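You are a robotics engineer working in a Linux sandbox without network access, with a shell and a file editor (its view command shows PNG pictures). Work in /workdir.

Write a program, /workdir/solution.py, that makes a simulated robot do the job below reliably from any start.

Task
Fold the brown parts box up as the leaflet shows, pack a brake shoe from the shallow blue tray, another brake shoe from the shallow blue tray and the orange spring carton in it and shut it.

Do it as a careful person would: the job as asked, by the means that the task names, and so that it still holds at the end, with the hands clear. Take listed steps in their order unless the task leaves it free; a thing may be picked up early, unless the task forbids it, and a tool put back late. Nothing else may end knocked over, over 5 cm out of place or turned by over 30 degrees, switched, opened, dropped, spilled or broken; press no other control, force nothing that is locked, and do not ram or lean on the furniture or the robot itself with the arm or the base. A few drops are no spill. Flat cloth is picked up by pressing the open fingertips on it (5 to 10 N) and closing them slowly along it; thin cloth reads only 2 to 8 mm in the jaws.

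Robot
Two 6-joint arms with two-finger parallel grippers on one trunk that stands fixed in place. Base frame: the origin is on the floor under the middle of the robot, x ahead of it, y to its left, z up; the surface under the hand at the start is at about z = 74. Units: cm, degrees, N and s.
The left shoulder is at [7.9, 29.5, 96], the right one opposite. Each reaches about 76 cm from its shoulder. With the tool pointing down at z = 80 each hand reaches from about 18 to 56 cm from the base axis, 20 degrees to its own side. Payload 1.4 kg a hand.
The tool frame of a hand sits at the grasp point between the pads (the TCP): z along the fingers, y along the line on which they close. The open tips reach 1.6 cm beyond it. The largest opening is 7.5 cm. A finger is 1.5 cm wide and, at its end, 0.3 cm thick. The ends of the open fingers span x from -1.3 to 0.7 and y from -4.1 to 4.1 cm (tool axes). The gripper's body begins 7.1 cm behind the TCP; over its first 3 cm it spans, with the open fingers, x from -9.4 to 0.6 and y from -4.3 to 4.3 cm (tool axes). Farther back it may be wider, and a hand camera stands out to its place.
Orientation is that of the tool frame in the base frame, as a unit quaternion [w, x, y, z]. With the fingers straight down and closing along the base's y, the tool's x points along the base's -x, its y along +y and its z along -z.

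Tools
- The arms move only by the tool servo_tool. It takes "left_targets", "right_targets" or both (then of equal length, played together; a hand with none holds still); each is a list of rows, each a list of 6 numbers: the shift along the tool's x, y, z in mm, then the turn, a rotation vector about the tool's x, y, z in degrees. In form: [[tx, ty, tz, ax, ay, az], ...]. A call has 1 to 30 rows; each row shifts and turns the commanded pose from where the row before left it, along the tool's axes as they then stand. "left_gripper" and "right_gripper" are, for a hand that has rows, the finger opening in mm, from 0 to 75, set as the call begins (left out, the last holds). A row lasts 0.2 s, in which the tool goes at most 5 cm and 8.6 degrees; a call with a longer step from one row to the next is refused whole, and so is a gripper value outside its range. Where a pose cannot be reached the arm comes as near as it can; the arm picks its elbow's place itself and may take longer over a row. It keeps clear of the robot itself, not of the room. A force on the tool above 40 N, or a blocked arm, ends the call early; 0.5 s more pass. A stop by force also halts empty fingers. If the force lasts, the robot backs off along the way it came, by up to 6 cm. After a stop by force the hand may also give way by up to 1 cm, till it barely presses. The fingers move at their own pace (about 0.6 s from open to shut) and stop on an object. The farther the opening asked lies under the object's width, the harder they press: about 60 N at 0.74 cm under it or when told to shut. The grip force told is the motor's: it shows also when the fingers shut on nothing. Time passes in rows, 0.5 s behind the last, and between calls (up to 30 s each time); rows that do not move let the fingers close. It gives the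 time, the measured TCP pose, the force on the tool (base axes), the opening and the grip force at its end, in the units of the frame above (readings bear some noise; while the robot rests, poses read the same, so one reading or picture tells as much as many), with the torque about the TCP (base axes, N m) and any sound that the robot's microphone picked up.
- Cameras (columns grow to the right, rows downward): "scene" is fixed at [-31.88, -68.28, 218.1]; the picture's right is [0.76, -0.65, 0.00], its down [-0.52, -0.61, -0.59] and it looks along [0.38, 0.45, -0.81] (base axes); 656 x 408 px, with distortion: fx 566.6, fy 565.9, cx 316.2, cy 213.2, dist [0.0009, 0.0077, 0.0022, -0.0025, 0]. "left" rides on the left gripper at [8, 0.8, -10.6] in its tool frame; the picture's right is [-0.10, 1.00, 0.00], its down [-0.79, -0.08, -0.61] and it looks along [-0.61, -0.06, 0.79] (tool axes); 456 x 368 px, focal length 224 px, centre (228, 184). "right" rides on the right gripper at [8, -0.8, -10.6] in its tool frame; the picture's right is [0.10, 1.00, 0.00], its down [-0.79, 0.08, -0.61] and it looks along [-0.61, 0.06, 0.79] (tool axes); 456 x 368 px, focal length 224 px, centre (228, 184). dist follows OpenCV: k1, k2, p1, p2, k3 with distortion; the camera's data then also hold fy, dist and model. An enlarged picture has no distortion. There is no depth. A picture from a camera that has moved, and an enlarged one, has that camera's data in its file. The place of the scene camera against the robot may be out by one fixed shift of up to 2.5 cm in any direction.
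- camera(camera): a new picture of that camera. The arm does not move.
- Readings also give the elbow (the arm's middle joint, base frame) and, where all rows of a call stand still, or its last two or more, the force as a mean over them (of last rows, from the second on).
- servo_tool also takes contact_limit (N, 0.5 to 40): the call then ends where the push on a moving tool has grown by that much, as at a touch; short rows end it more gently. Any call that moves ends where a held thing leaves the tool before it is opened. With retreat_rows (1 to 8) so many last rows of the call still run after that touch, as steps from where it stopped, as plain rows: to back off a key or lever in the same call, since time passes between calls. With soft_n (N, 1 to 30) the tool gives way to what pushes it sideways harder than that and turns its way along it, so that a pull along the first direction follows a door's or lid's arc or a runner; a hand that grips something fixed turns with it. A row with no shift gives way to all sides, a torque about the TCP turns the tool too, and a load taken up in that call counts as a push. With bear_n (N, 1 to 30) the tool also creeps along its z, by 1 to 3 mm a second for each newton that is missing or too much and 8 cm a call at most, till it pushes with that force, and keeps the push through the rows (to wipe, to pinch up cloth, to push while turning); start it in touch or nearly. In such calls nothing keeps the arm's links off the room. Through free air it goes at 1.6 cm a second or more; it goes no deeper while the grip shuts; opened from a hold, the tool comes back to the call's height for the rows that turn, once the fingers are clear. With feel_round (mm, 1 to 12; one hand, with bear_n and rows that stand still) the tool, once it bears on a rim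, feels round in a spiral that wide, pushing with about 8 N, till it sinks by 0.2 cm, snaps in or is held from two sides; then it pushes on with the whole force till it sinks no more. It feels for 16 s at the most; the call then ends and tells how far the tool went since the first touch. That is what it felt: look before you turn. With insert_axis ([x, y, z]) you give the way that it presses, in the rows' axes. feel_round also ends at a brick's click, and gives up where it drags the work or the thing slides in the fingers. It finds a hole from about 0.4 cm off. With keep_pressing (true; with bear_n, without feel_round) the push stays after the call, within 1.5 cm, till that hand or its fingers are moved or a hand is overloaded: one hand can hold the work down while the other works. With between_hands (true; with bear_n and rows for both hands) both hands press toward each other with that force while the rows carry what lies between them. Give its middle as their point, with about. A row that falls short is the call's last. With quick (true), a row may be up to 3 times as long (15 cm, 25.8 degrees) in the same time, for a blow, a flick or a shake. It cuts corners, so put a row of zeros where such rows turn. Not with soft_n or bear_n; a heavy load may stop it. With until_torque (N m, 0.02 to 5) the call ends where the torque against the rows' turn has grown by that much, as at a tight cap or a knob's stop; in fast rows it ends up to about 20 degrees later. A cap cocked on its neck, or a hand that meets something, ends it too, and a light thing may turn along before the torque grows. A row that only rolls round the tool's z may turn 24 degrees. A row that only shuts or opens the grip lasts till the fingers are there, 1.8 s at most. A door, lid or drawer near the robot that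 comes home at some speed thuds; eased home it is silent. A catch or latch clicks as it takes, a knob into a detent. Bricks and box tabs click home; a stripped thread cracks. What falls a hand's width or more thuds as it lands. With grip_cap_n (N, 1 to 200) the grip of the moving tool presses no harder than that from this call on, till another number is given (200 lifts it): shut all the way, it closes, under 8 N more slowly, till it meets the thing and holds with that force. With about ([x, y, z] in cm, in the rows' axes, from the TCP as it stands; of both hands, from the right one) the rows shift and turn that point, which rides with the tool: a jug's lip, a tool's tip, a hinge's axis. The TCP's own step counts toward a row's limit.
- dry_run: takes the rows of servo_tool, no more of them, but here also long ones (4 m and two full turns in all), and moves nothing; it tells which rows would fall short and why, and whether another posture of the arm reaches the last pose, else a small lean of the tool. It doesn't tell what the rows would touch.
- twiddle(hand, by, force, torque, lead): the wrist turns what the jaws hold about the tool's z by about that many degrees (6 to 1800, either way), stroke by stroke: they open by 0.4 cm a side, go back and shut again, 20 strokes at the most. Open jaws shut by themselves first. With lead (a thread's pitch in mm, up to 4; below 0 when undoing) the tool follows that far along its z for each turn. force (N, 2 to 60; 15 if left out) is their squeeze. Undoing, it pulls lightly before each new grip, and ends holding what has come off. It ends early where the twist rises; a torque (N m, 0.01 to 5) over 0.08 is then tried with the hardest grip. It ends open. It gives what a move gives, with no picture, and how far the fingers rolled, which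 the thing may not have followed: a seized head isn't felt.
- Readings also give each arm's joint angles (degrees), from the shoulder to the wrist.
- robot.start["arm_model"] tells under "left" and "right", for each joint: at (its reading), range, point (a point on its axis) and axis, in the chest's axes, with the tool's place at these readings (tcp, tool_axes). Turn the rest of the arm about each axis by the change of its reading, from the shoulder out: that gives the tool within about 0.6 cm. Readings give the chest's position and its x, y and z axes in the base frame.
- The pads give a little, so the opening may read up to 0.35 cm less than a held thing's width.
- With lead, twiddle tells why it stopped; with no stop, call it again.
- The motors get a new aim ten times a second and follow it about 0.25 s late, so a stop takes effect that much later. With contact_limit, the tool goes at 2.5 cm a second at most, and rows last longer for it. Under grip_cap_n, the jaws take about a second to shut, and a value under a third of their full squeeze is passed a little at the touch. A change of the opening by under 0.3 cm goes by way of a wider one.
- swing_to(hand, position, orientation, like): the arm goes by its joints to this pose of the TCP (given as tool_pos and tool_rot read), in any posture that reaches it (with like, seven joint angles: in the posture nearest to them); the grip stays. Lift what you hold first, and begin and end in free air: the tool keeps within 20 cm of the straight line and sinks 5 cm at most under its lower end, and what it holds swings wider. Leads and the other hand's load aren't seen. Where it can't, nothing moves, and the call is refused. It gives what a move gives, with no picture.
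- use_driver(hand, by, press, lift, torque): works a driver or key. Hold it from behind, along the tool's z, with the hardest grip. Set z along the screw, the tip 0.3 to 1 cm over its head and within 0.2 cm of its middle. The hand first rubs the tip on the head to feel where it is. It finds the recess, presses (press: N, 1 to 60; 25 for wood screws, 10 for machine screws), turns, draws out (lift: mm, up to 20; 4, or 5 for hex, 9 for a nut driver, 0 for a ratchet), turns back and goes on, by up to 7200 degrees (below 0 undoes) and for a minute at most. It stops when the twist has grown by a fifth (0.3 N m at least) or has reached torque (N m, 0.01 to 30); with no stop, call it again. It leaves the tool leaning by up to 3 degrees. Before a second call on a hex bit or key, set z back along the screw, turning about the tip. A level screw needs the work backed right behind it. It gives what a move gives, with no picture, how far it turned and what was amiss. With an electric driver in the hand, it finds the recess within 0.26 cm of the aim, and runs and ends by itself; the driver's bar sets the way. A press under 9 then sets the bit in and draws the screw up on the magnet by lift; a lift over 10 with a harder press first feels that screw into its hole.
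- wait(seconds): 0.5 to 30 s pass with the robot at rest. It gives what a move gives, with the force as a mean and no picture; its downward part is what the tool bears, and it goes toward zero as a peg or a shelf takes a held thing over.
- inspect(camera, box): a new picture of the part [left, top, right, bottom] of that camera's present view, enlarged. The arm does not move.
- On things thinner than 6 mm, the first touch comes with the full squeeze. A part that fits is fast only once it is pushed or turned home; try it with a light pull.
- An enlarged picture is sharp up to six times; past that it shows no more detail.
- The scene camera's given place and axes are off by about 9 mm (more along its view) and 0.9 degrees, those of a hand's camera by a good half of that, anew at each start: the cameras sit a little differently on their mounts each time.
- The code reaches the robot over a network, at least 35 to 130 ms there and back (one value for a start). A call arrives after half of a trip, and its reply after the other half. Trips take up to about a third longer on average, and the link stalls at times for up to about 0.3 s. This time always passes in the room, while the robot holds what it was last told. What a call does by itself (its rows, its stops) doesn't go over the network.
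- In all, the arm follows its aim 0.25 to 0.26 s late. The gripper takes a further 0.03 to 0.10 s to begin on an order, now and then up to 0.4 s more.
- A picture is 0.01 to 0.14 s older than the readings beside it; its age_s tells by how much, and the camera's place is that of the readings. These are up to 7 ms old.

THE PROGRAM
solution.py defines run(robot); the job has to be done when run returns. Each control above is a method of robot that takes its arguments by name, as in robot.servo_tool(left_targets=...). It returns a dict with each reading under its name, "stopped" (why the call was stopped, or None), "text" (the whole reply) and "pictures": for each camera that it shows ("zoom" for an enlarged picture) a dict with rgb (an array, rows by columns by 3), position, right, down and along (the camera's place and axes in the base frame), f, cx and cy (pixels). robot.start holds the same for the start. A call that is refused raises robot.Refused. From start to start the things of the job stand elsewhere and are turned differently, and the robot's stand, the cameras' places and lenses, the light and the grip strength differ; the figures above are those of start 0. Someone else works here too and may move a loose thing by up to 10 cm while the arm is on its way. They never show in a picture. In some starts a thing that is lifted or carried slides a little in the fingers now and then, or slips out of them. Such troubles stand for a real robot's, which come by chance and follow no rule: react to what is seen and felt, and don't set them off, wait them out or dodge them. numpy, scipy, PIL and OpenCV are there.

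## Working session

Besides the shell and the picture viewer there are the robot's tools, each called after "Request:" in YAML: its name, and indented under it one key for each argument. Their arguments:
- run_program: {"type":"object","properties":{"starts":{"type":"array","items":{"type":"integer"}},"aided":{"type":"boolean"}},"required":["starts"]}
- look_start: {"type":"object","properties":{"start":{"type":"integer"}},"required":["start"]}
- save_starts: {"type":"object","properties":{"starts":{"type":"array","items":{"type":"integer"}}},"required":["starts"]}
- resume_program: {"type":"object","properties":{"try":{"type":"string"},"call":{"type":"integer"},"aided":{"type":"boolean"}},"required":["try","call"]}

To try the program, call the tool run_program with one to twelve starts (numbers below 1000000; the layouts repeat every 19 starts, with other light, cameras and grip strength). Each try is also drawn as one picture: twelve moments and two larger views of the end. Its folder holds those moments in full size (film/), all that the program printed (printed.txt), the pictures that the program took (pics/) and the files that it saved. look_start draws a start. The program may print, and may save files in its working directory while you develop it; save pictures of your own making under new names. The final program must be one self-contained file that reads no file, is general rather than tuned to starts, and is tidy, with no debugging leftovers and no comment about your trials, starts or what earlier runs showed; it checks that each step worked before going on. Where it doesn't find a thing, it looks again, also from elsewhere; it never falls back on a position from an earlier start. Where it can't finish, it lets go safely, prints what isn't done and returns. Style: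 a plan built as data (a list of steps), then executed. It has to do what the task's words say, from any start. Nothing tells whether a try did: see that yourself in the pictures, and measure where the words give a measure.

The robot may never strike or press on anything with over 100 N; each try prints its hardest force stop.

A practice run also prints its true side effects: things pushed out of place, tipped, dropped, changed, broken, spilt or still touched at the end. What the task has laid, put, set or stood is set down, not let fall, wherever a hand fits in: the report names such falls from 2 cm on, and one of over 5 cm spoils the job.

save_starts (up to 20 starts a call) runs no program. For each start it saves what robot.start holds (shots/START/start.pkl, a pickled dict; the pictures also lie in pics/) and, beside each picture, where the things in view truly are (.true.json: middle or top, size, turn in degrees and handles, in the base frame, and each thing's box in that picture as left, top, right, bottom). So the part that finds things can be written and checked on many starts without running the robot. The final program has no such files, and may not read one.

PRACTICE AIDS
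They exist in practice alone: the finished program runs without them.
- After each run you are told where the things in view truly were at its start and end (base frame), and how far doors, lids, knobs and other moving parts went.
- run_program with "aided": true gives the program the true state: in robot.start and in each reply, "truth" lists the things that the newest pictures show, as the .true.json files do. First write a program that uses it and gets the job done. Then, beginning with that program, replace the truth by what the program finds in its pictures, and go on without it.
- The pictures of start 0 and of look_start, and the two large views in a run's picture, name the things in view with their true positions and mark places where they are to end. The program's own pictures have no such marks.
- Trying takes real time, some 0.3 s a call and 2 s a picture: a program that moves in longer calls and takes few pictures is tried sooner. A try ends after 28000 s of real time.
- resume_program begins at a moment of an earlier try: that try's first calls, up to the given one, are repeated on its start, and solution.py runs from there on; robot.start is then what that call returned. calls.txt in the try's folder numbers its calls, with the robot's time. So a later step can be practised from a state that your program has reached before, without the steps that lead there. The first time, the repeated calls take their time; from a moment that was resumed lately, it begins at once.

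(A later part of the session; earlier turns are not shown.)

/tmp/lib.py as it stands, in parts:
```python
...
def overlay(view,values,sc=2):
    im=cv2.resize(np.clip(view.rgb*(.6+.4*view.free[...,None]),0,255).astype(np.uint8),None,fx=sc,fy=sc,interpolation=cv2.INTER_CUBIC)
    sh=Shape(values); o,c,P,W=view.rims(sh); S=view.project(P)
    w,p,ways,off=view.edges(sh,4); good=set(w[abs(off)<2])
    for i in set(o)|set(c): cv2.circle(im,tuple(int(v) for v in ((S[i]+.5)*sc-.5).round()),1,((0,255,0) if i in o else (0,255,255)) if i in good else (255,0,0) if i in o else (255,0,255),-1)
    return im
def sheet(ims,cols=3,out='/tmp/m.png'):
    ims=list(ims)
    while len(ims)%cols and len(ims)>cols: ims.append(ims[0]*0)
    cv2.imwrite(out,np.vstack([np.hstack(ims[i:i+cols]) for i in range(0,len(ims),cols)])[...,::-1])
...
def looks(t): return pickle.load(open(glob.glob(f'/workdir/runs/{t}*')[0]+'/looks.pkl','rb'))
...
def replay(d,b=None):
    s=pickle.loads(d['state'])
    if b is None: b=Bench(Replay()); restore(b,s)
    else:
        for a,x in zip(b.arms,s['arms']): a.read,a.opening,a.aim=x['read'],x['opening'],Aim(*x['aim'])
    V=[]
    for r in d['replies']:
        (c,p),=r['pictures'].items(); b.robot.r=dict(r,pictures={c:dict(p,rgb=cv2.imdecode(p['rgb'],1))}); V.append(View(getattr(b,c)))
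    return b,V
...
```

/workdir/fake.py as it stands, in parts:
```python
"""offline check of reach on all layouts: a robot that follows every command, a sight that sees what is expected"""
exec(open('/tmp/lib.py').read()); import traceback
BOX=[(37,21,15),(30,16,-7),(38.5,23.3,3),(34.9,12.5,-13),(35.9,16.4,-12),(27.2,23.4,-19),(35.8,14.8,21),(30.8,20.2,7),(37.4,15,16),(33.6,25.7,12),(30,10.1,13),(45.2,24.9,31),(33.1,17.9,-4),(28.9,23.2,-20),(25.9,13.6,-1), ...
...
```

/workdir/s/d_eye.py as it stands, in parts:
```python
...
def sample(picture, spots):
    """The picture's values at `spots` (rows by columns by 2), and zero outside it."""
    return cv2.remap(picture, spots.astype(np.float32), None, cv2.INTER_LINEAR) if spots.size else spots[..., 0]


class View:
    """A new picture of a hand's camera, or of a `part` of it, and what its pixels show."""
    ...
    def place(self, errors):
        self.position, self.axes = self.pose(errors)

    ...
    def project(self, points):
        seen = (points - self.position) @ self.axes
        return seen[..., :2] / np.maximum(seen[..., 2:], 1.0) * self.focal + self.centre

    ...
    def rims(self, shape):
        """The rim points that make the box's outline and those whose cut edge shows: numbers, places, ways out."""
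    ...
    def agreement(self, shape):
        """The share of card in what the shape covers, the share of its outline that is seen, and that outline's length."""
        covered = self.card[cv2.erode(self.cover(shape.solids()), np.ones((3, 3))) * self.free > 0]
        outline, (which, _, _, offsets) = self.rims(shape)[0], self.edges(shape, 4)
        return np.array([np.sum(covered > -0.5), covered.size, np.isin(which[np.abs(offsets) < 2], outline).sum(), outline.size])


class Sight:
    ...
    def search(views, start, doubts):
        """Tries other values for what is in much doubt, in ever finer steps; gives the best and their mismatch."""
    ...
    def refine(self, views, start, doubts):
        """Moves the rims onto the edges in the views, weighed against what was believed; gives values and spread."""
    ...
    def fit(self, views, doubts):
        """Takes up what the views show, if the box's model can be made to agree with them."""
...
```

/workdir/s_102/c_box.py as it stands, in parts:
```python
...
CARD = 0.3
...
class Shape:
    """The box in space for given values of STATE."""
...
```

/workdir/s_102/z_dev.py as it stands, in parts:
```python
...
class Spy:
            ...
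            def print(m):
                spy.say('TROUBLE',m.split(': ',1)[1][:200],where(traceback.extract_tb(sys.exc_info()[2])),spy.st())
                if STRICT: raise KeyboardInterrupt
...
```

```bash
cd /workdir; cat > /tmp/v7.py <<'E'
exec(open('/tmp/lib.py').read())
R=sorted(glob.glob('/workdir/runs/09[134]_*/looks.pkl')+glob.glob('/workdir/runs/100_*/looks.pkl')+glob.glob('/workdir/runs/087_*/looks.pkl'))
for f in R[int(sys.argv[1])::2]:
    t=f.split('/')[-2]; L=looks(t); I=[];O=[];T=[]
    for d,nx in zip(L,L[1:]):
        if 'ok' not in d or not d['ok']: continue
        try:
            b,V=replay(d); s=pickle.loads(nx['state'])
        except Exception as e: continue
        if b.sight.spread.shape[0]!=47 or b.left.balance is None: continue
        if np.abs(s['values']-b.box.values).max()>3: continue
        sh=Shape(s['values'])
        for v in V:
            if v.arm.balance is None: continue
            o,c,P,W=v.rims(sh)
            if len(o)<20: continue
            S=v.project(P[o]); warm,green=v.tint
            I+=list(sample(warm,(S-5*W[o])[None])[0]); O+=list(sample(warm,(S+6*W[o])[None])[0])
            off_hue = np.abs(green - 0.11 * warm) - 0.07 - 0.09 * warm
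            T.append(np.median(np.append(warm[(warm > 0.33) & (off_hue < 0) & (v.free > 0)], [0.46] * 500)))
    if I: print(t,len(T),'in',np.percentile(I,(2,5,10,50,90)),'out',np.percentile(O,(10,50,75,90,95)),'typ',np.percentile(T,(0,50,100)),flush=True)
E
python3 /tmp/v7.py 0 > /tmp/o0 & python3 /tmp/v7.py 1 > /tmp/o1; wait; sort /tmp/o0 /tmp/o1
```

```text
093_start57 44 in [0.2  0.42 0.45 0.49 0.55] out [0.1  0.14 0.15 0.31 0.46] typ [0.47 0.49 0.53]
093_start61 43 in [0.26 0.46 0.47 0.5  0.63] out [0.12 0.14 0.15 0.2  0.44] typ [0.48 0.49 0.56]
093_start66 46 in [0.34 0.45 0.46 0.51 0.64] out [0.13 0.15 0.16 0.26 0.45] typ [0.47 0.49 0.62]
093_start68 29 in [0.27 0.45 0.46 0.49 0.61] out [-0.05  0.13  0.14  0.18  0.33] typ [0.48 0.49 0.53]
093_start72 98 in [0.11 0.4  0.45 0.49 0.61] out [0.11 0.12 0.13 0.15 0.18] typ [0.47 0.48 0.58]
093_start75 41 in [0.36 0.46 0.47 0.53 0.66] out [-0.01  0.16  0.17  0.21  0.37] typ [0.48 0.51 0.61]
094_start76 38 in [0.26 0.44 0.46 0.49 0.59] out [0.12 0.14 0.14 0.17 0.27] typ [0.47 0.49 0.53]
094_start78 36 in [0.26 0.45 0.46 0.49 0.6 ] out [0.13 0.16 0.17 0.18 0.27] typ [0.47 0.49 0.54]
094_start82 40 in [0.22 0.43 0.45 0.49 0.57] out [0.1  0.13 0.15 0.2  0.38] typ [0.47 0.5  0.54]
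094_start84 39 in [0.32 0.44 0.46 0.49 0.6 ] out [0.11 0.12 0.13 0.16 0.27] typ [0.47 0.49 0.56]
094_start86 39 in [0.36 0.45 0.46 0.49 0.62] out [0.11 0.13 0.14 0.2  0.4 ] typ [0.47 0.48 0.59]
094_start87 31 in [0.36 0.46 0.47 0.5  0.66] out [0.03 0.16 0.17 0.19 0.32] typ [0.48 0.49 0.59]
094_start91 36 in [0.3  0.44 0.45 0.48 0.64] out [0.1  0.11 0.12 0.14 0.28] typ [0.47 0.48 0.56]
094_start92 36 in [0.41 0.45 0.46 0.51 0.66] out [0.12 0.14 0.16 0.22 0.45] typ [0.47 0.5  0.59]
094_start94 39 in [0.4  0.46 0.47 0.5  0.67] out [0.   0.15 0.16 0.21 0.38] typ [0.48 0.5  0.62]
100_start100 36 in [0.22 0.44 0.46 0.49 0.58] out [0.11 0.14 0.15 0.24 0.43] typ [0.48 0.49 0.55]
100_start101 48 in [0.28 0.44 0.46 0.49 0.62] out [0.12 0.13 0.15 0.19 0.37] typ [0.47 0.49 0.58]
100_start102 39 in [0.38 0.45 0.46 0.49 0.61] out [0.1  0.13 0.14 0.18 0.36] typ [0.48 0.49 0.55]
100_start104 36 in [0.37 0.45 0.46 0.49 0.62] out [0.13 0.15 0.17 0.21 0.39] typ [0.47 0.49 0.55]
100_start105 40 in [0.31 0.45 0.46 0.49 0.65] out [0.11 0.13 0.14 0.24 0.45] typ [0.47 0.49 0.61]
100_start107 36 in [0.39 0.46 0.47 0.49 0.64] out [0.12 0.13 0.14 0.16 0.33] typ [0.48 0.49 0.56]
100_start108 36 in [0.37 0.45 0.46 0.49 0.6 ] out [0.11 0.14 0.16 0.19 0.38] typ [0.48 0.49 0.52]
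100_start109 9 in [0.43 0.44 0.45 0.47 0.49] out [0.12 0.14 0.14 0.15 0.21] typ [0.48 0.48 0.48]
100_start112 25 in [0.4  0.46 0.47 0.49 0.65] out [0.15 0.16 0.17 0.21 0.4 ] typ [0.47 0.49 0.51]
100_start96 44 in [0.33 0.45 0.46 0.49 0.58] out [0.11 0.13 0.15 0.19 0.41] typ [0.47 0.49 0.55]
100_start98 36 in [0.4  0.44 0.45 0.5  0.59] out [0.1  0.14 0.17 0.21 0.38] typ [0.47 0.5  0.54]
100_start99 42 in [0.41 0.46 0.46 0.49 0.67] out [0.14 0.15 0.16 0.2  0.36] typ [0.47 0.49 0.61]
```

```bash
cd /workdir; cat > /tmp/v8.py <<'E'
exec(open('/tmp/lib.py').read())
CAP=[0.58]
def card(self):
    warm, green = self.tint
    off_hue = np.abs(green - 0.11 * warm) - 0.07 - 0.09 * warm
    self.typ=typical = np.median(np.append(warm[(warm > 0.33) & (off_hue < 0) & (self.free > 0)], [0.46] * 500))
    return np.clip(np.minimum((warm - min(typical, 0.58 if self.arm.balance is None else CAP[0]) + 0.17) / 0.11, -off_hue / 0.04), -1, 1) * self.free
View.card=functools.cached_property(card); View.card.__set_name__(View,'card')
R=sorted(glob.glob('/workdir/runs/09[34]_*/looks.pkl')+glob.glob('/workdir/runs/100_*/looks.pkl'))
out=[]
for f in R[int(sys.argv[1])::2]:
    t=f.split('/')[-2]; L=looks(t)
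    for d in L:
        if 'ok' not in d: continue
        b,V=replay(d)
        if max((v.card is not None and v.typ) for v in V)<0.53 or any(v.arm.balance is None for v in V): continue
        row=[]
        for CAP[0] in (0.58,0.51,0.47):
            b,V=replay(d); ok=b.sight.fit(V,np.array(d['doubts'],float)); a=sum(v.agreement(Shape(b.box.values)) for v in V)
            row.append((ok,a,b.box.values.copy()))
        out.append((t,d['n'],d['truth'],d['fresh'],row)); CAP[0]=.58
        pickle.dump(out,open('/tmp/cap%s.pkl'%sys.argv[1],'wb'))
E
(timeout 570 python3 /tmp/v8.py 0 & timeout 570 python3 /tmp/v8.py 1; wait); cat > /tmp/v9.py <<'E'
import pickle,numpy as np
np.set_printoptions(suppress=True,precision=2,linewidth=200)
O=sum((pickle.load(open('/tmp/cap%d.pkl'%i,'rb')) for i in (0,1)),[]); print(len(O),len({o[0] for o in O}))
for k in range(3):
    sh=np.array([o[4][k][1][2]/o[4][k][1][3] for o in O]); print(sum(o[4][k][0] for o in O),np.percentile(sh,(0,2,5,10,25,50)))
    E=np.array([np.abs(o[4][k][2]-o[2])*o[3] for o in O if o[2] is not None]); print('  ',E.mean(0), (E[:,3:]>6).sum())
for o in O:
    sh=np.array([r[1][2]/r[1][3] for r in o[4]])
    if sh.min()<.72 or not all(r[0] for r in o[4]): print(o[0],o[1],[r[0] for r in o[4]],sh,o[4][0][1])
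E
python3 /tmp/v9.py
```

```text
381 25
340 [0.16 0.33 0.49 0.64 0.81 0.9 ]
   [0.77 0.39 0.77 0.28 0.5  0.52 0.81 1.08 1.01 0.71 3.34 2.42 0.85 1.   0.61 0.85 2.06] 199
340 [0.   0.32 0.53 0.68 0.82 0.92]
   [0.77 0.39 0.75 0.29 0.5  0.47 0.78 1.09 1.01 0.64 3.38 2.39 0.71 0.84 0.54 0.82 2.09] 191
354 [0.   0.35 0.56 0.69 0.81 0.91]
   [0.78 0.4  0.75 0.31 0.55 0.47 0.76 1.09 1.02 0.63 3.43 2.38 0.79 0.88 0.58 0.85 2.09] 194
093_start57 618 [False, False, False] [0.49 0.45 0.44] [51995 59313    41    84]
093_start57 618 [False, False, False] [0.47 0.45 0.44] [51980 59304    40    85]
093_start57 627 [True, True, True] [0.73 0.72 0.71] [23201 23899   330   453]
093_start57 654 [False, False, False] [0.41 0.41 0.42] [51374 58621    46   111]
093_start57 654 [False, False, False] [0.41 0.41 0.41] [51376 58623    45   111]
093_start57 726 [False, False, False] [0.73 0.72 0.72] [52115 58851    80   109]
093_start57 726 [False, False, False] [0.73 0.72 0.72] [52115 58851    80   109]
093_start66 361 [False, False, False] [0.16 0.13 0.13] [37611 37665    10    63]
093_start66 361 [False, False, False] [0.16 0.13 0.13] [37611 37665    10    63]
093_start66 423 [True, False, False] [0.63 0.   0.  ] [42764 42941    39    62]
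093_start66 423 [True, True, False] [0.63 0.64 0.  ] [42764 42941    39    62]
093_start66 457 [True, True, True] [0.77 0.81 0.72] [91213 91464   300   389]
093_start66 479 [True, True, True] [0.71 0.68 0.7 ] [36346 36388    41    58]
093_start66 773 [False, False, True] [0.63 0.63 0.85] [52532 59880    63   100]
093_start66 773 [False, False, True] [0.63 0.63 0.81] [52532 59880    63   100]
093_start66 807 [False, False, False] [0.84 0.84 0.82] [52664 60204    81    97]
093_start66 807 [False, False, False] [0.84 0.84 0.82] [52664 60204    81    97]
093_start66 843 [False, False, False] [0.93 0.93 0.91] [52805 60140    89    96]
093_start66 843 [False, False, False] [0.93 0.93 0.91] [52805 60140    89    96]
093_start66 879 [False, False, False] [0.94 0.94 0.91] [52414 59733    89    95]
093_start66 879 [False, False, False] [0.94 0.94 0.91] [52414 59733    89    95]
093_start72 722 [True, True, True] [0.7  0.79 0.77] [47386 48069   277   393]
093_start72 734 [True, True, True] [0.72 0.78 0.79] [47162 47872   282   393]
093_start72 746 [True, True, True] [0.71 0.79 0.79] [47297 47984   280   394]
093_start72 758 [True, True, True] [0.7  0.78 0.78] [47068 47842   274   393]
093_start72 782 [True, True, True] [0.64 0.77 0.77] [46930 47812   252   393]
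093_start72 811 [True, True, True] [0.64 0.71 0.7 ] [46945 47862   253   393]
093_start72 823 [True, True, True] [0.63 0.69 0.69] [47455 48452   248   394]
093_start72 835 [True, True, True] [0.64 0.69 0.69] [47218 48240   252   395]
093_start72 847 [True, True, True] [0.62 0.68 0.68] [47111 48142   244   394]
093_start72 859 [True, True, True] [0.62 0.67 0.68] [46570 47575   244   394]
093_start72 871 [True, True, True] [0.62 0.67 0.67] [46706 47705   246   397]
093_start72 883 [True, True, True] [0.62 0.66 0.65] [46170 47207   246   397]
093_start72 895 [True, True, True] [0.62 0.66 0.66] [46149 47119   248   398]
093_start72 907 [True, True, True] [0.61 0.66 0.66] [45886 46843   241   396]
093_start72 919 [True, True, True] [0.62 0.66 0.66] [45999 46921   244   396]
094_start76 319 [True, True, True] [0.69 0.69 0.69] [36309 36363    38    55]
094_start76 633 [False, False, False] [0.32 0.33 0.34] [50691 59959    28    87]
094_start82 288 [True, True, True] [0.69 0.69 0.69] [34574 34738    41    59]
094_start82 516 [False, False, True] [0.16 0.16 0.96] [54899 62026     8    50]
094_start82 539 [False, False, False] [0.49 0.48 0.48] [48760 58248    36    73]
094_start94 267 [True, True, True] [0.76 0.75 0.68] [37858 37941   105   139]
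094_start94 302 [True, True, True] [0.73 0.73 0.7 ] [36660 36700    40    55]
094_start94 534 [False, False, True] [0.92 0.98 1.  ] [52964 59601    58    63]
100_start101 569 [True, True, True] [0.87 0.86 0.71] [25701 25843   367   420]
100_start101 639 [False, False, False] [0.34 0.32 0.31] [52615 62718    32    94]
100_start104 321 [False, False, False] [0.41 0.38 0.36] [37463 37645    25    61]
100_start104 321 [True, False, False] [0.63 0.38 0.36] [37622 37745    39    62]
100_start104 576 [True, True, True] [0.36 0.72 0.46] [24203 25117   150   419]
100_start104 644 [False, False, False] [0.53 0.53 0.51] [49911 58941    47    89]
100_start107 540 [True, True, True] [0.58 0.79 0.79] [24128 24523   219   379]
100_start107 585 [False, False, True] [0.7  0.7  0.98] [53785 60360    39    56]
100_start107 608 [False, False, False] [0.67 0.65 0.63] [47473 57351    50    75]
100_start96 330 [True, True, True] [0.69 0.69 0.68] [38849 38962    43    62]
100_start96 504 [True, True, True] [0.28 0.28 0.8 ] [23214 24340   120   427]
100_start96 504 [True, True, True] [0.33 0.33 0.76] [23166 24584   126   382]
100_start96 578 [False, False, False] [0.71 0.7  0.68] [48495 57187    62    87]
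100_start99 326 [True, True, True] [0.68 0.68 0.7 ] [38898 38944    44    65]
100_start99 592 [False, False, True] [0.73 0.73 0.98] [55238 62263    33    45]
100_start99 615 [False, False, False] [0.56 0.56 0.58] [48284 57080    41    73]
093_start61 281 [True, True, True] [0.72 0.73 0.73] [35980 36061    43    60]
093_start68 280 [True, True, True] [0.7 0.7 0.7] [34982 35195    44    63]
093_start75 237 [True, True, True] [0.84 0.78 0.6 ] [32363 32418   140   167]
093_start75 263 [True, True, True] [0.69 0.69 0.7 ] [38463 38610    45    65]
093_start75 546 [False, False, True] [0.95 0.93 0.91] [37737 42600   156   165]
093_start75 546 [False, False, True] [0.95 0.93 0.92] [37737 42600   156   165]
093_start75 584 [False, False, True] [0.76 0.82 0.94] [38664 43745   127   168]
093_start75 584 [False, False, True] [0.76 0.82 0.94] [38664 43745   127   168]
093_start75 626 [False, False, True] [0.85 0.87 0.93] [38740 43827   141   166]
093_start75 626 [False, False, True] [0.85 0.87 0.93] [38740 43827   141   166]
093_start75 664 [False, False, True] [0.92 0.93 0.94] [39140 44125   158   171]
093_start75 664 [False, False, True] [0.92 0.93 0.93] [39140 44125   158   171]
094_start78 518 [False, True, True] [0.25 0.96 0.95] [57117 64144    14    57]
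094_start78 545 [False, False, False] [0.19 0.18 0.18] [50138 59550    16    85]
094_start87 497 [True, True, True] [0.35 0.82 0.81] [23121 24066   168   482]
094_start87 565 [False, False, True] [0.64 0.64 0.99] [53503 60256    47    73]
094_start87 588 [False, True, True] [0.39 0.78 0.76] [49424 55663    56   142]
094_start87 621 [True, True, True] [0.58 0.6  0.57] [32749 34777   284   488]
094_start92 291 [True, True, True] [0.64 0.64 0.64] [35979 36054    39    61]
100_start100 530 [True, True, True] [0.2  0.31 0.4 ] [23750 25181    87   442]
100_start100 542 [True, True, True] [0.47 0.53 0.54] [23784 24337   213   457]
100_start102 469 [True, True, True] [0.77 0.61 0.56] [24575 24646   300   389]
100_start108 348 [True, True, True] [0.7  0.69 0.69] [40121 40320    48    69]
100_start98 320 [True, True, True] [0.71 0.71 0.71] [35895 36007    42    59]
100_start98 520 [True, True, True] [0.86 0.5  0.8 ] [24980 25199   357   416]
100_start98 588 [False, False, False] [0.34 0.33 0.31] [51674 61880    33    98]
```

```bash
cd /workdir; python3 - <<'E'
for f in ('/tmp/lib.py','/workdir/lib.py'):
    s=open(f).read()
    s=s.replace("V.append(View(getattr(b,c)))","V.append(View(getattr(b,c),clutter=[np.array([b.box.place((u, v, w)) for u, v in body for w in (CARD, 2.4)]) for body in b.packed] if 'ok' in d else ()))")
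    open(f,'w').write(s)
E
cat > /tmp/v10.py <<'E'
exec(open('/tmp/lib.py').read())
ims=[]
for t,n in [('100_start104',321),('094_start92',291),('093_start66',361),('100_start99',326)]:
    L=looks(t); i=next(i for i,d in enumerate(L) if d['n']==n); d=L[i]; b,V=replay(d); D=np.array(d['doubts'],float)
    v,_=b.sight.refine(V,b.sight.search(V,b.box.values,D)[0],D)
    print(t,n,d['ok'],len(V),D,(v-d['truth']))
    for w in V[:1]: ims+=[overlay(w,v,1),np.dstack([np.uint8(127+127*w.card)]*3)]
sheet(ims,4)
E
python3 /tmp/v10.py; cat s/f_two.py
```

```text
# ---------------------------------------------------------------- folding with both hands

class Ear(Step):
    """One hand holds the blank down; the other grips an ear from above and turns it in."""
    at, peak, tilt, gape = (38, 23, 0), 148, 0, 3.5

    def done(self):
        return self.box[self.panel] >= 73

    def aim(self, angle, height, down=0, side=86):
        u, v = np.sign(PANELS[self.panel].crease)
        standing = rot(Y, u * (90 - side))
        along, up = standing @ (-u * sin(angle), v * cos(angle), 0), standing @ UP
        point = np.array([u * 9.65, v * 8.83, CARD / 2]) + up * height + along * self.radius
        return self.box.aim(point, along * sin(self.tilt) - up * cos(self.tilt), along * u, force=-down * UP)

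    def hold(self):
        if self.hand == 'left' and not self.right.pinning:
            self.left.travel(self.box.aim((0, 5, 12), -UP, -X), grip=7.5)
            self.bench.look(self.left)
            self.bench.hold(self.right, (-7.3, -14.2), (0.3, 0.78, -1), 7)
        if self.hand == 'right':
            self.bench.lift_off(self.right, 4 * UP)
            self.right.travel(self.box.aim((-5, -28, 12), -UP, -X), grip=7.5)
            self.bench.look()
            self.bench.hold(self.left, (0, 3.5), (0, -sin(35), -cos(35)), 12, grip=7.5)

    def act(self):
        self.hold()
        arm, aim = getattr(self.bench, self.hand), self.aim
        for _ in range(4):
            self.tilt = 0
            start = angle = self.box[self.panel]
            while start < 60 and arm.room(aim(start, 2.5), aim(start, 5), grip=self.gape) < 5:
                start += 2
            whole = start - angle < 15
            top = self.peak if whole else 2 * start + 22
            rooms = {}
            for self.tilt in range(-12, 17, 2):
                rooms[self.tilt] = arm.room(*[aim(turn, height) for turn in np.linspace(start, top, 3) for height in (2, 7.5)],
                                            grip=self.gape)
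            self.tilt = max(rooms, key=lambda tilt: min(rooms[tilt], 5) - abs(tilt) / 20)
            grasp = aim(angle, 2.5, side=self.box[PANELS[self.panel].parent])._replace(axes=aim(start, 2.5).axes)
            arm.move(grip=self.gape + (start - angle) / 20)
            arm.travel(grasp, height=7.5)
            end = max(start, top * (0.58 if whole else 0.5))
            self.box.expect(self.panel, end, max(10, (end - angle) / 2))
            self.box.doubt(POSE, 1.5)
            self.box.doubt(['yaw'], 5)
            if not whole:
                arm.move(grip=0, cap=20, rest=3)
                arm.move(aim(start, 2.5), pace=0.6, rest=2)
            arm.move(grip=0, rest=1)
            arm.move(*[aim(turn, 2.5, 2) for turn in np.linspace(start, top, 12)], rest=1)
            self.wait(8 if whole else 0.5)
            if arm.opening < CARD / 3:
                self.box.expect(self.panel, 30, 40)
            arm.move(*[aim(turn, 2.5) for turn in np.linspace(top, end, 6)[1:]])
            arm.move(aim(end, 2.8), aim(end, 7.5), grip=2, pace=1.5)
            arm.move(aim(end, 11), grip=7.5, rest=1)
            self.bench.look(arm)
            if self.done() or self.misplaced():
                return


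class FrontWall(Step):
    """Rolls the front wall over the ears and presses its tabs into the slots."""
    at = (38, 23, 0)
    PINCH = -3 * X
    PINCHED = {'front wall': 90, 'wall top': 58.5, 'inner wall': 121.5}
    SPRUNG_BACK = {'front wall': 52, 'wall top': 35, 'inner wall': 70}
    LOCKED = {'front wall': 89.5, 'wall top': 84, 'inner wall': 96.5,
              'left side': 89.5, 'right side': 89.5, 'left front ear': 89.5, 'right front ear': 89.5}

    def done(self):
        return self.box['front wall'] > 84 and self.box['wall top'] + self.box['inner wall'] > 160

    def bend(self):
        return self.box['wall top'] + self.box['inner wall']

    def aim(self, wall, bend, tilt, push=0, finger=0):
        """A fingertip on the outside of the inner wall, which is folded by `bend` against the front wall."""
        def along(angle):
            return np.array([0, -cos(angle), sin(angle)])

        inward = along(wall + bend + 90)
        point = (0, -9.15, CARD / 2) + 5.11 * along(wall) + 0.67 * along(wall + min(12, bend / 2)) + 2.9 * along(wall + bend)
        point, at = (point + 0.7 * along(wall + bend) + self.PINCH, (0.4, finger, 1.6)) if finger else (point, TIP)
        return self.box.aim(point - inward * CARD / 2, (0.42 * bool(finger), sin(tilt), -cos(tilt)), -X, at, inward * push)

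    def act(self):
        self.bench.lift_off(self.left, 2 * UP)
        self.bench.hover(self.right, lambda: self.box.aim((0, -22, 9), (0, sin(20), -cos(20)), -X - Y), grip=7.5)
        self.bench.hold(self.left, (0, 3.5), (0, -sin(30), -cos(30)), 16, grip=7.5)
        if self.box['front wall'] < 25:
            self.lift()
        else:
            self.right.travel(self.aim(self.box['front wall'] - 14, min(self.bend(), 80), 40, finger=2.35), height=11, grip=4.5)
        self.roll_over()
        self.pinch()
        self.seat()
        if self.done():
            self.box.lock(self.LOCKED)

    def lift(self):
        """Slides the shut fingers under the inner wall and raises the front wall with it."""
        arm, bend = self.right, self.bend() + 2
        low = [self.box.aim((0, v, w), (0, sin(48), -cos(48)), -X) for v, w in ((-22, 1.5), (-21, 0.55), (-18.5, 0.55))]
        arm.travel(low[0], grip=0)
        arm.move(*low[1:], pace=0.8)
        self.box.expect('front wall', 44, 20)
        self.box.doubt(['inner wall', 'left front ear', 'right front ear'], 6)
        arm.move(*[self.aim(wall, bend + 5 + wall / 5, 50, 3 + (wall > 30)) for wall in (5, *range(15, 91, 15))], pace=1.1)
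        if arm.present(arm.aim).point[2] < arm.aim.point[2] - 0.8:
            self.box.expect('front wall', 10, 20)
            raise Trouble('the front wall slid off the fingers')
        arm.move(self.aim(70, bend + 12, 50, 2), self.aim(45, bend, 50), self.aim(25, bend, 50), pace=1.5)

    def roll_over(self):
        """Pushes the inner wall over and down with the leading one of the open fingers."""
        arm, wall, bend = self.right, self.box['front wall'], min(self.bend() + 2, 80)
        aim = functools.partial(self.aim, finger=2.35)
        arm.move(aim(wall - 14, bend, 40))
        arm.move(grip=4.5)
        self.box.expect('inner wall', 60, 20)
        arm.move(aim(wall, bend, 40), aim((wall + 92) / 2, min(bend + 10, 85), 35, 2.5), aim(92, min(bend + 20, 90), 30, 4),
                 aim(92, np.clip(bend + 20, 65, 90), 25, 7), pace=1)
        arm.move(aim(92, 90, 20, 9), pace=1)
        arm.move(aim(92, 120, 12).pushing(-10 * UP), pace=1)

    def pinch(self):
        """Squeezes the two walls together, first at their top and then low down."""
        def astride(inward, height, down=0):
            return self.box.aim(self.PINCH + (0, inward - 9.15, height), (0.65, 0, -1), -X, (0.4, 0, 1.6), -down * UP)

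        arm = self.right
        arm.move(grip=0, rest=2)
        height = self.box.local(arm.present().point)[2]
        if arm.opening < 0.5:
            raise Trouble('the front wall is not between the fingers')
        self.box.expect_all(self.SPRUNG_BACK, 15)
        arm.move(astride(arm.opening / 2 - 0.15, height), pace=1)
        arm.move(astride(0.7, height), grip=2.6, rest=1)
        arm.move(astride(1.1, 1.3, 6), pace=1)
        arm.move(astride(0.35, 1.3), pace=1)
        arm.move(grip=0, rest=2)
        self.wait(5)

    def seat(self):
        """The left hand presses on the wall's top while the right one works the tabs over the slots."""
        def on_top(height, push=0):
            return self.box.aim((6, across, height), (0, -0.25, -1), Y - X, force=-push * UP)

        left, right, across, landed = self.left, self.right, -8.65, False
        self.bench.lift_off(left, UP)
        left.move(grip=0.7)
        left.move(left.aim.shifted(self.box.way((2, 0, 2))), on_top(8).shifted(self.box.way((-3, 12, 0))), on_top(7.5), rest=1)
        self.box.expect_all(self.PINCHED, 2)
        with contextlib.suppress(Trouble):
            self.bench.look(left)
        self.box.expect_all(self.SPRUNG_BACK, 15)
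        right.heard = ''
        for push, opening in ((18, 2.0), (26, 2.0), (26, 3.6), (26, 3.6), (26, 3.6), (29, 3.6), (29, 3.6)):
            if not landed:
                left.move(on_top(6.3), pace=0.5)
                left.move(on_top(5.7, 3), pace=0.12)
            left.move(on_top(5.5, push), pace=0.5, rest=2)
            _, now, height = self.box.local(left.present(left.aim).point)
            landed = height > 4.8
            if not landed:
                aside = self.box.way(Y) * (now - across)
                across -= 0.3 * np.sign(now - across)
                left.move(left.aim.shifted(aside), on_top(7.5).shifted(aside), on_top(7.5), pace=1)
                continue
            right.move(grip=opening, rest=1)
            if 'click' in right.heard:
                self.box.expect_all(self.LOCKED, 3)
                break
            right.move(grip=0, cap=20, rest=2)
        right.move(grip=3.6)
        self.bench.lift_off(left, 3 * UP)
        right.move(right.aim.shifted(UP * 7))
        right.move(right.aim.shifted(self.box.way((0, -12, 3))))
        left.travel(self.box.aim((0, 8, 14), -UP, -X), grip=7.5)
        self.bench.watch()
        self.bench.look()


def on_lid(wall, lid, along, flap=0, beyond=0):
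    """A point on the outside of the lid, or `beyond` its end on the flap, and the way into the card there."""
    def way(angle):
        return np.array([0, cos(angle), sin(angle)])

    inward = way(wall + lid + flap + 90)
    point = (0, 9.15, CARD / 2) + 5.11 * way(wall) + along * way(wall + lid) + beyond * way(wall + lid + flap)
    return point - inward * CARD / 2, inward


def behind_lid(box, wall, lid, along, tilt, push=0):
    point, inward = on_lid(wall, lid, along)
    return box.aim(point + X, (1.3 * sin(tilt) ** 2, -0.9 * sin(tilt), -cos(tilt)), (-1, 0, -0.4), (0.55, 0, 1.6), inward * push)


def go_over_lid(arm, box):
    """Takes the hand back and up, to beyond the end of the raised lid."""
    beyond = on_lid(box['back wall'], box['lid'], 24)[0] + 5 * Y
    back = max(0, beyond[1] - 3 - box.local(arm.aim.point)[1])
    arm.move(box.aim(beyond, (0.5, -0.3, -1), -X), via=[arm.aim.shifted(box.way((0, back, 1)))], grip=0)


def go_behind_lid(arm, box):
    """Takes the shut hand over the raised lid and down behind it."""
    go_over_lid(arm, box)
    goal = behind_lid(box, box['back wall'], box['lid'] - 8, 15, 64)
    back = max(2, box.way(Y) @ (arm.aim.point - goal.point) - 3)
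    arm.move(goal.shifted(box.way((0, back, 2))), goal)


class RaiseLid(Crack):
    """Lifts the lid and back wall by the flap while the right hand holds the box, and breaks in the lid's crease."""

    def done(self):
        return self.finished and self.box['back wall'] > 25

    def act(self):
        if self.box['back wall'] < 12:
            self.lift()
        else:
            self.hold()
        left, aim = self.left, functools.partial(behind_lid, self.box)
        go_behind_lid(left, self.box)
        left.move(aim(self.box['back wall'], 0, 15, 64), aim(70, 0, 15, 64, 1), aim(90, 0, 15, 64, 1.5), pace=1.5)
        self.box.expect('back wall', 37.5, 6)
        self.box.expect('lid', 1.5, 0.5)
        left.move(aim(90, 14, 15, 57, 2.5), pace=1.2)
        left.move(aim(90, 3, 15, 60), aim(70, 3, 15, 64), aim(40, 3, 15, 66), pace=2)
        go_over_lid(left, self.box)
        self.bench.lift_off(self.right, self.box.way((2, -6, 11)))
        self.finished = True
        self.bench.watch()
        self.bench.look()

    def hold(self):
        self.bench.hold(self.right, (0, 1), (0.3, sin(34), -cos(34)), 10, -X)

    def lift(self):
        def flap(wall, push=0.0):
            tilt = max(0, wall - 38)
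            point, inward = on_lid(wall, 0, 17.32, 90 + tilt - wall, self.held_at)
            return self.box.aim(point + inward * CARD / 2 + self.along, self.lean + (0, sin(tilt), -cos(tilt)), -X,
                                force=push * on_lid(wall, 0, 0)[1])

        self.lean = ZERO
        super().act()
        if self.box[self.panel] < 43:
            self.grip()
            self.release()
            self.hover()
        self.lean = 0.35 * X
        self.grip()
        self.carry(self.place, nearer=8)
        self.box.expect(self.panel, 90, 3)
        self.bench.look(self.right)
        self.box.expect(self.panel, 51, 6)
        self.hold()
        self.box.expect('back wall', 32, 15)
        self.left.move(flap(10, 1.5), flap(20, 1.5), pace=1.2)
        self.left.move(*[flap(wall, 1.2) for wall in range(30, 91, 10)], pace=2)
        self.wait(4)
        self.left.move(*[flap(wall) for wall in range(80, 49, -10)], pace=2)
        self.left.move(grip=3)
        self.left.move(self.left.aim.shifted(UP * 5))


class Shut(Step):
    """The left hand pushes the lid over; the right one steers the flap inside the front wall and presses the lid home."""

    def done(self):
        return self.box['back wall'] > 82 and self.box['back wall'] + self.box['lid'] > 176

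    def backstop(self, v, height, push=0.0):
        return self.box.aim((0, v, height), (0, -sin(35), -cos(35)), Y, force=-push * Y)

    def on_flap(self, lid, flap, beyond, force=ZERO):
        return self.box.aim(on_lid(90, lid, 17.32, flap, beyond)[0], (0.3, sin(45), -cos(45)), -X, (0.5, -1.7, 1.6), force)

    def on_top(self, lid, finger, push=0.0):
        return self.box.aim(on_lid(90, lid, 14.9)[0], (0.3, sin(24), -cos(24)), -X, (0.5, finger, 1.6), -push * UP)

    def act(self):
        lid = self.box['back wall'] + self.box['lid'] - 90
        if lid < 67:
            self.lower()
        else:
            self.left.travel(self.backstop(11.5, 10), height=14)
        self.tuck(np.clip(lid, 67, 76))
        self.press()

    def lower(self):
        aim, wall, lid = functools.partial(behind_lid, self.box), self.box['back wall'], self.box['lid']
        if lid < 25:
            go_behind_lid(self.left, self.box)
            upright = [aim(wall, lid, 14, 62), aim(90, lid, 10, 56, 1.5)]
        else:  # a lid that has been over before is pushed at its foot, so that its wings clear the ears
            go_over_lid(self.left, self.box)
            upright = [aim(wall, lid, 1, 45).shifted(self.box.way(3 * Y)),
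                       *[aim(angle, lid, 1, 45, push) for angle, push in ((wall, 0), (70, 2), (90, 3))]]
        self.right.travel(*[self.box.aim((0, v, 3.5), (0.3, sin(55), -cos(55)), -X) for v in (-11, -9.5)], grip=0)
        self.left.move(*upright, pace=1.5)
        self.box.expect_all({'back wall': 49, 'lid': 46, 'lid flap': min(self.box['lid flap'], 60)}, 6)
        self.left.move(*[aim(90, angle, 9 + angle / 20, 64 - angle / 2, 2.5) for angle in (30, 46, 58, 66) if angle > min(lid, 57)],
                       pace=1)
        self.right.move(*[self.right.aim.shifted(self.box.way((0, -4, rise))) for rise in (1, 11)])

    def tuck(self, lid):
        """Folds the flap past square against the left hand and lowers it; pushes harder if it lands on the wall."""
        left, right, flap = self.left, self.right, self.box['lid flap']
        right.travel(self.on_flap(lid, flap - 30, 3.2), height=0, grip=3.4)
        right.move(self.on_flap(lid, flap, 2.2), self.on_flap(lid + 1, flap + 4, 2.2, (0, 0.6, -1)), pace=1)
        left.move(left.aim.shifted(3 * UP), self.backstop(11.5, 10), self.backstop(11.5, 3), grip=7)
        left.move(self.backstop(9.9, 3), pace=1)
        left.move(self.backstop(9.85, 3, 1.5))
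        right.move(self.on_flap(lid + 2, max(flap + 4, 78), 2.2, (0, 1.5, -0.7)), pace=0.6)
        for push in (2.5, 3.5, 4.5, 5.5, 6.2, 6.9, 5, 3):
            left.move(self.backstop(9.85, 3, push - 0.7))
            right.move(self.on_flap(70, 102, 2.2, (0, push, -0.3 - 0.22 * push)), pace=0.6)
            if push > 5:
                right.move(self.on_flap(76, 102, 2.6, (0, push, -2)), self.on_flap(81, 100, 2.7, (0, push, -3)), pace=0.5)
                _, beyond, above = self.box.local(right.present(right.aim).point) - self.box.local(right.aim.point)
                if beyond > -0.8 and above < 0.9:
                    break
        else:
            raise Trouble('the flap does not go in behind the front wall')
        left.move(self.backstop(9.85, 3, push / 2))
        right.move(right.aim.pushing(-3 * UP), pace=1)
        left.move(self.backstop(10.2, 3))

    def press(self):
        left, right = self.left, self.right
        right.move(self.on_top(81, 1.7, 3), pace=1)
        right.move(self.on_top(81, 2.7, 3), grip=5.4)
        right.move(self.on_top(90, 2.7, 4), pace=0.4)
        right.move(self.on_top(90, 2.7, 10))
        right.move(self.on_top(90, 2.7), self.on_top(80, 2.7), self.on_top(60, 2.7).shifted(4 * X))
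        self.box.expect_all({'back wall': 88, 'lid': 93, 'lid flap': 86}, 6)
        left.move(self.backstop(12, 3), self.backstop(16, 16))
        self.bench.watch()
        self.wait(5)
        self.bench.look()Traceback (most recent call last):
  File "/tmp/v10.py", line 6, in <module>
    print(t,n,d['ok'],len(V),D,(v-d['truth']))
                                ~^~~~~~~~~~~
ValueError: operands could not be broadcast together with shapes (53,) (17,) 
```

View /tmp/m.png

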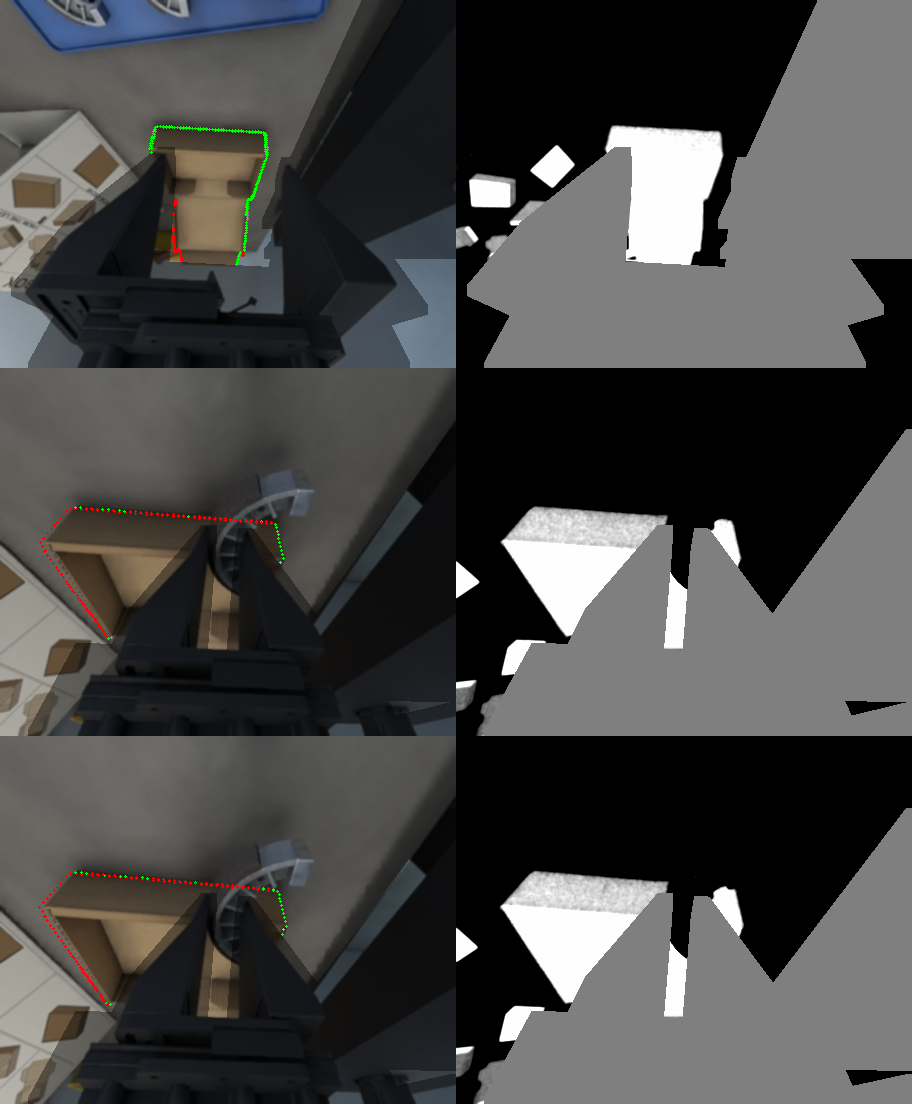

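```bash
cd /workdir; sed -i "s/(v-d\['truth'\])/(v[:17]-d['truth'])/" /tmp/v10.py; python3 /tmp/v10.py
```

```text
100_start104 321 False 1 [0.6 0.6 2.  1.5 1.5 6.  6.  1.5 1.5 2.  2.  2.  0.3 0.3 0.3 0.3 0.3] [ -1.16  -0.17  -0.55  -1.68  -4.17  -2.88 -10.08   1.17   0.71  -0.68   0.31   0.34   0.33  -0.18   0.21  -0.94  -0.72]
094_start92 291 True 1 [0.6 0.6 2.  1.5 1.5 6.  6.  1.5 1.5 2.  2.  2.  0.3 0.3 0.3 0.3 0.3] [ -0.79  -0.1    0.03  -1.54  -4.38  -0.86 -10.51   0.94   1.04  -1.     0.71  -0.04   0.04   0.2    0.05  -0.55  -0.36]
093_start66 361 False 1 [0.6 0.6 2.  1.5 1.5 6.  6.  1.5 1.5 2.  2.  2.  0.3 0.3 0.3 0.3 0.3] [-1.03 -0.1  -0.23  0.58  4.69  1.34  6.7   1.92  0.85 88.3  58.3  94.6   0.23 -0.13 -0.53 -0.67 -0.78]
100_start99 326 True 1 [0.6 0.6 2.  1.5 1.5 6.  6.  1.5 1.5 2.  2.  2.  0.3 0.3 0.3 0.3 0.3] [-0.8   0.36  0.57 -1.77 -3.64 -1.76 -9.19  0.72  1.01 -1.07 -0.18  0.88  0.4  -0.11 -0.13 -0.68 -0.48]
```

View /tmp/m.png

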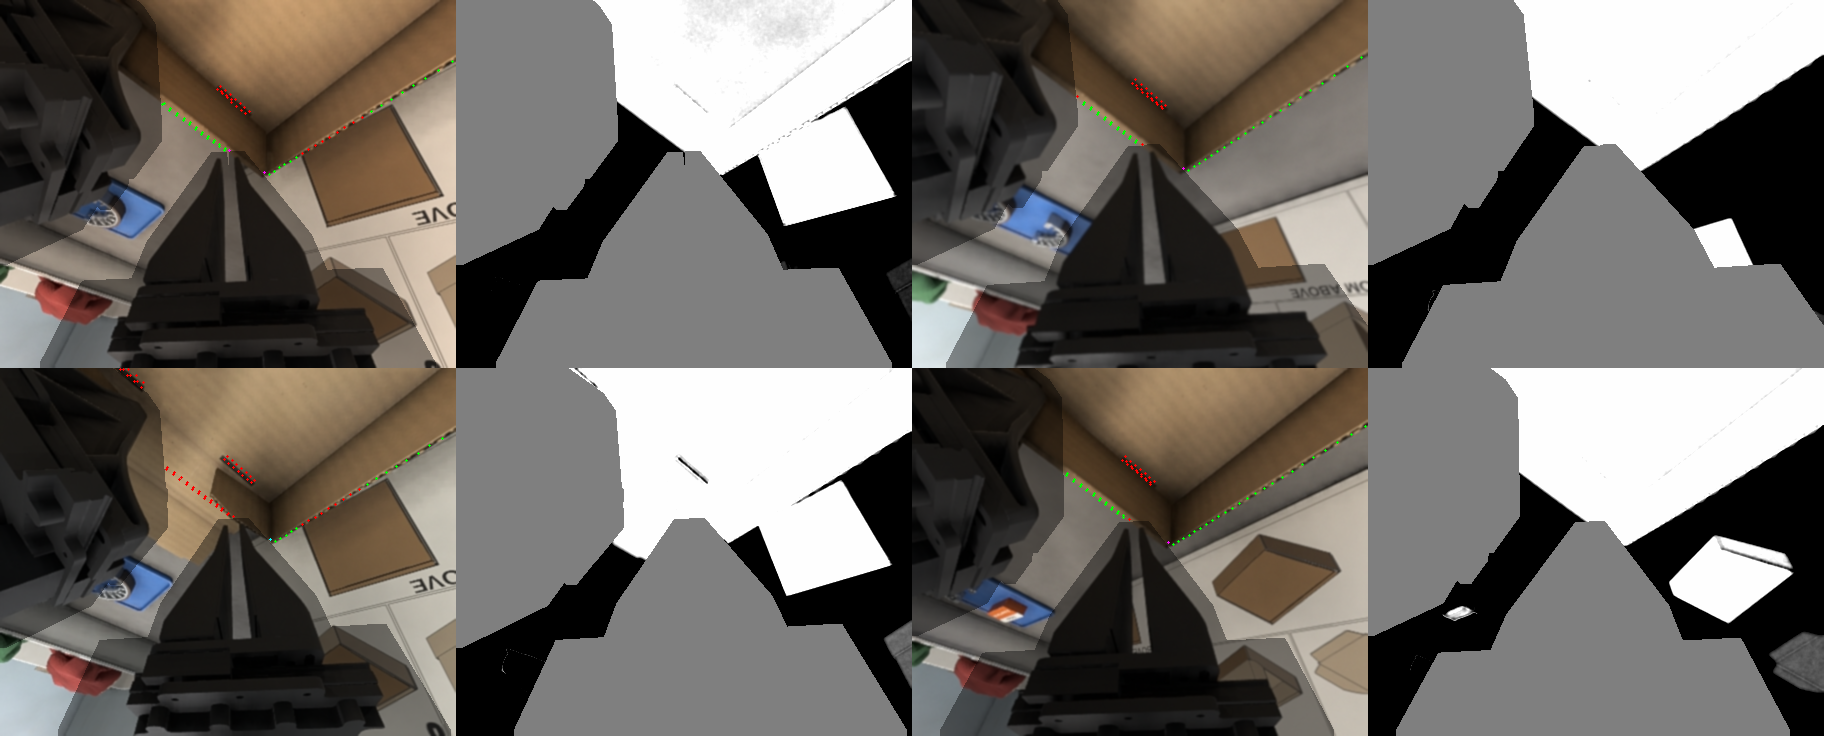

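```bash
cd /workdir; sed -i 's/(0.58,0.51,0.47)/(0.58,0.48)/; s/<0.53 or/<0.52 or/' /tmp/v8.py; sed -i 's/range(3)/range(2)/; s/sh.min()<.72 or/(sh.min()<.8 and abs(sh[0]-sh[1])>.07) or/' /tmp/v9.py; (timeout 570 python3 /tmp/v8.py 0 & timeout 570 python3 /tmp/v8.py 1; wait); python3 /tmp/v9.py
```

```text
512 26
499 [nan nan nan nan nan nan]
   [0.73 0.36 0.71 0.29 0.52 0.54 0.76 1.12 0.87 0.57 2.97 2.22 0.84 0.82 0.52 0.75 1.87] 215
504 [nan nan nan nan nan nan]
   [0.74 0.37 0.69 0.31 0.52 0.51 0.72 1.11 0.88 0.52 3.03 2.22 0.75 0.71 0.5  0.75 1.9 ] 205
093_start66 326 [True, True] [0.77 0.7 ] [39255 39396   109   141]
093_start66 361 [False, False] [0.16 0.13] [37611 37665    10    63]
093_start66 361 [False, False] [0.16 0.13] [37611 37665    10    63]
093_start66 423 [True, False] [0.63 0.  ] [42764 42941    39    62]
093_start66 423 [True, False] [0.63 0.  ] [42764 42941    39    62]
093_start72 621 [True, True] [0.76 0.85] [46913 47173   291   385]
093_start72 633 [True, True] [0.76 0.83] [47126 47430   293   386]
093_start72 645 [True, True] [0.74 0.81] [47033 47392   287   387]
093_start72 722 [True, True] [0.7  0.79] [47386 48069   277   393]
093_start72 734 [True, True] [0.72 0.79] [47162 47872   282   393]
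093_start72 746 [True, True] [0.71 0.79] [47297 47984   280   394]
093_start72 758 [True, True] [0.7  0.78] [47068 47842   274   393]
093_start72 782 [True, True] [0.64 0.76] [46930 47812   252   393]
093_start72 823 [True, True] [0.63 0.7 ] [47455 48452   248   394]
094_start94 276 [True, True] [0.87 0.75] [33028 33093   149   172]
100_start101 569 [True, True] [0.87 0.33] [25701 25843   367   420]
100_start104 321 [False, False] [0.41 0.36] [37463 37645    25    61]
100_start104 321 [True, False] [0.63 0.36] [37622 37745    39    62]
100_start104 576 [True, True] [0.36 0.72] [24203 25117   150   419]
100_start107 540 [True, True] [0.58 0.78] [24128 24523   219   379]
100_start109 28 [False, False] [nan nan] [0 0 0 0]
100_start109 28 [False, False] [nan nan] [0 0 0 0]
100_start96 504 [True, True] [0.28 0.72] [23214 24340   120   427]
100_start96 504 [True, True] [0.33 0.77] [23166 24584   126   382]
100_start99 291 [True, True] [0.87 0.77] [42194 42369   110   126]
093_start75 228 [True, True] [0.79 0.69] [38824 38903   112   142]
093_start75 237 [True, True] [0.84 0.63] [32363 32418   140   167]
093_start75 546 [False, True] [0.95 0.94] [37737 42600   156   165]
093_start75 546 [False, True] [0.95 0.94] [37737 42600   156   165]
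093_start75 584 [False, True] [0.76 0.95] [38664 43745   127   168]
093_start75 584 [False, True] [0.76 0.93] [38664 43745   127   168]
093_start75 626 [False, True] [0.85 0.95] [38740 43827   141   166]
093_start75 626 [False, True] [0.85 0.93] [38740 43827   141   166]
093_start75 664 [False, True] [0.92 0.95] [39140 44125   158   171]
093_start75 664 [False, True] [0.92 0.94] [39140 44125   158   171]
094_start78 225 [True, True] [0.87 0.8 ] [38914 39061   111   128]
094_start87 497 [True, True] [0.35 0.85] [23121 24066   168   482]
094_start87 621 [True, True] [0.8  0.72] [25118 25741   322   401]
094_start87 649 [True, True] [0.33 0.72] [19632 21423   101   303]
100_start102 469 [True, True] [0.77 0.55] [24575 24646   300   389]/tmp/v9.py:5: RuntimeWarning: invalid value encountered in scalar divide
  sh=np.array([o[4][k][1][2]/o[4][k][1][3] for o in O]); print(sum(o[4][k][0] for o in O),np.percentile(sh,(0,2,5,10,25,50)))
/tmp/v9.py:8: RuntimeWarning: invalid value encountered in scalar divide
  sh=np.array([r[1][2]/r[1][3] for r in o[4]])
```

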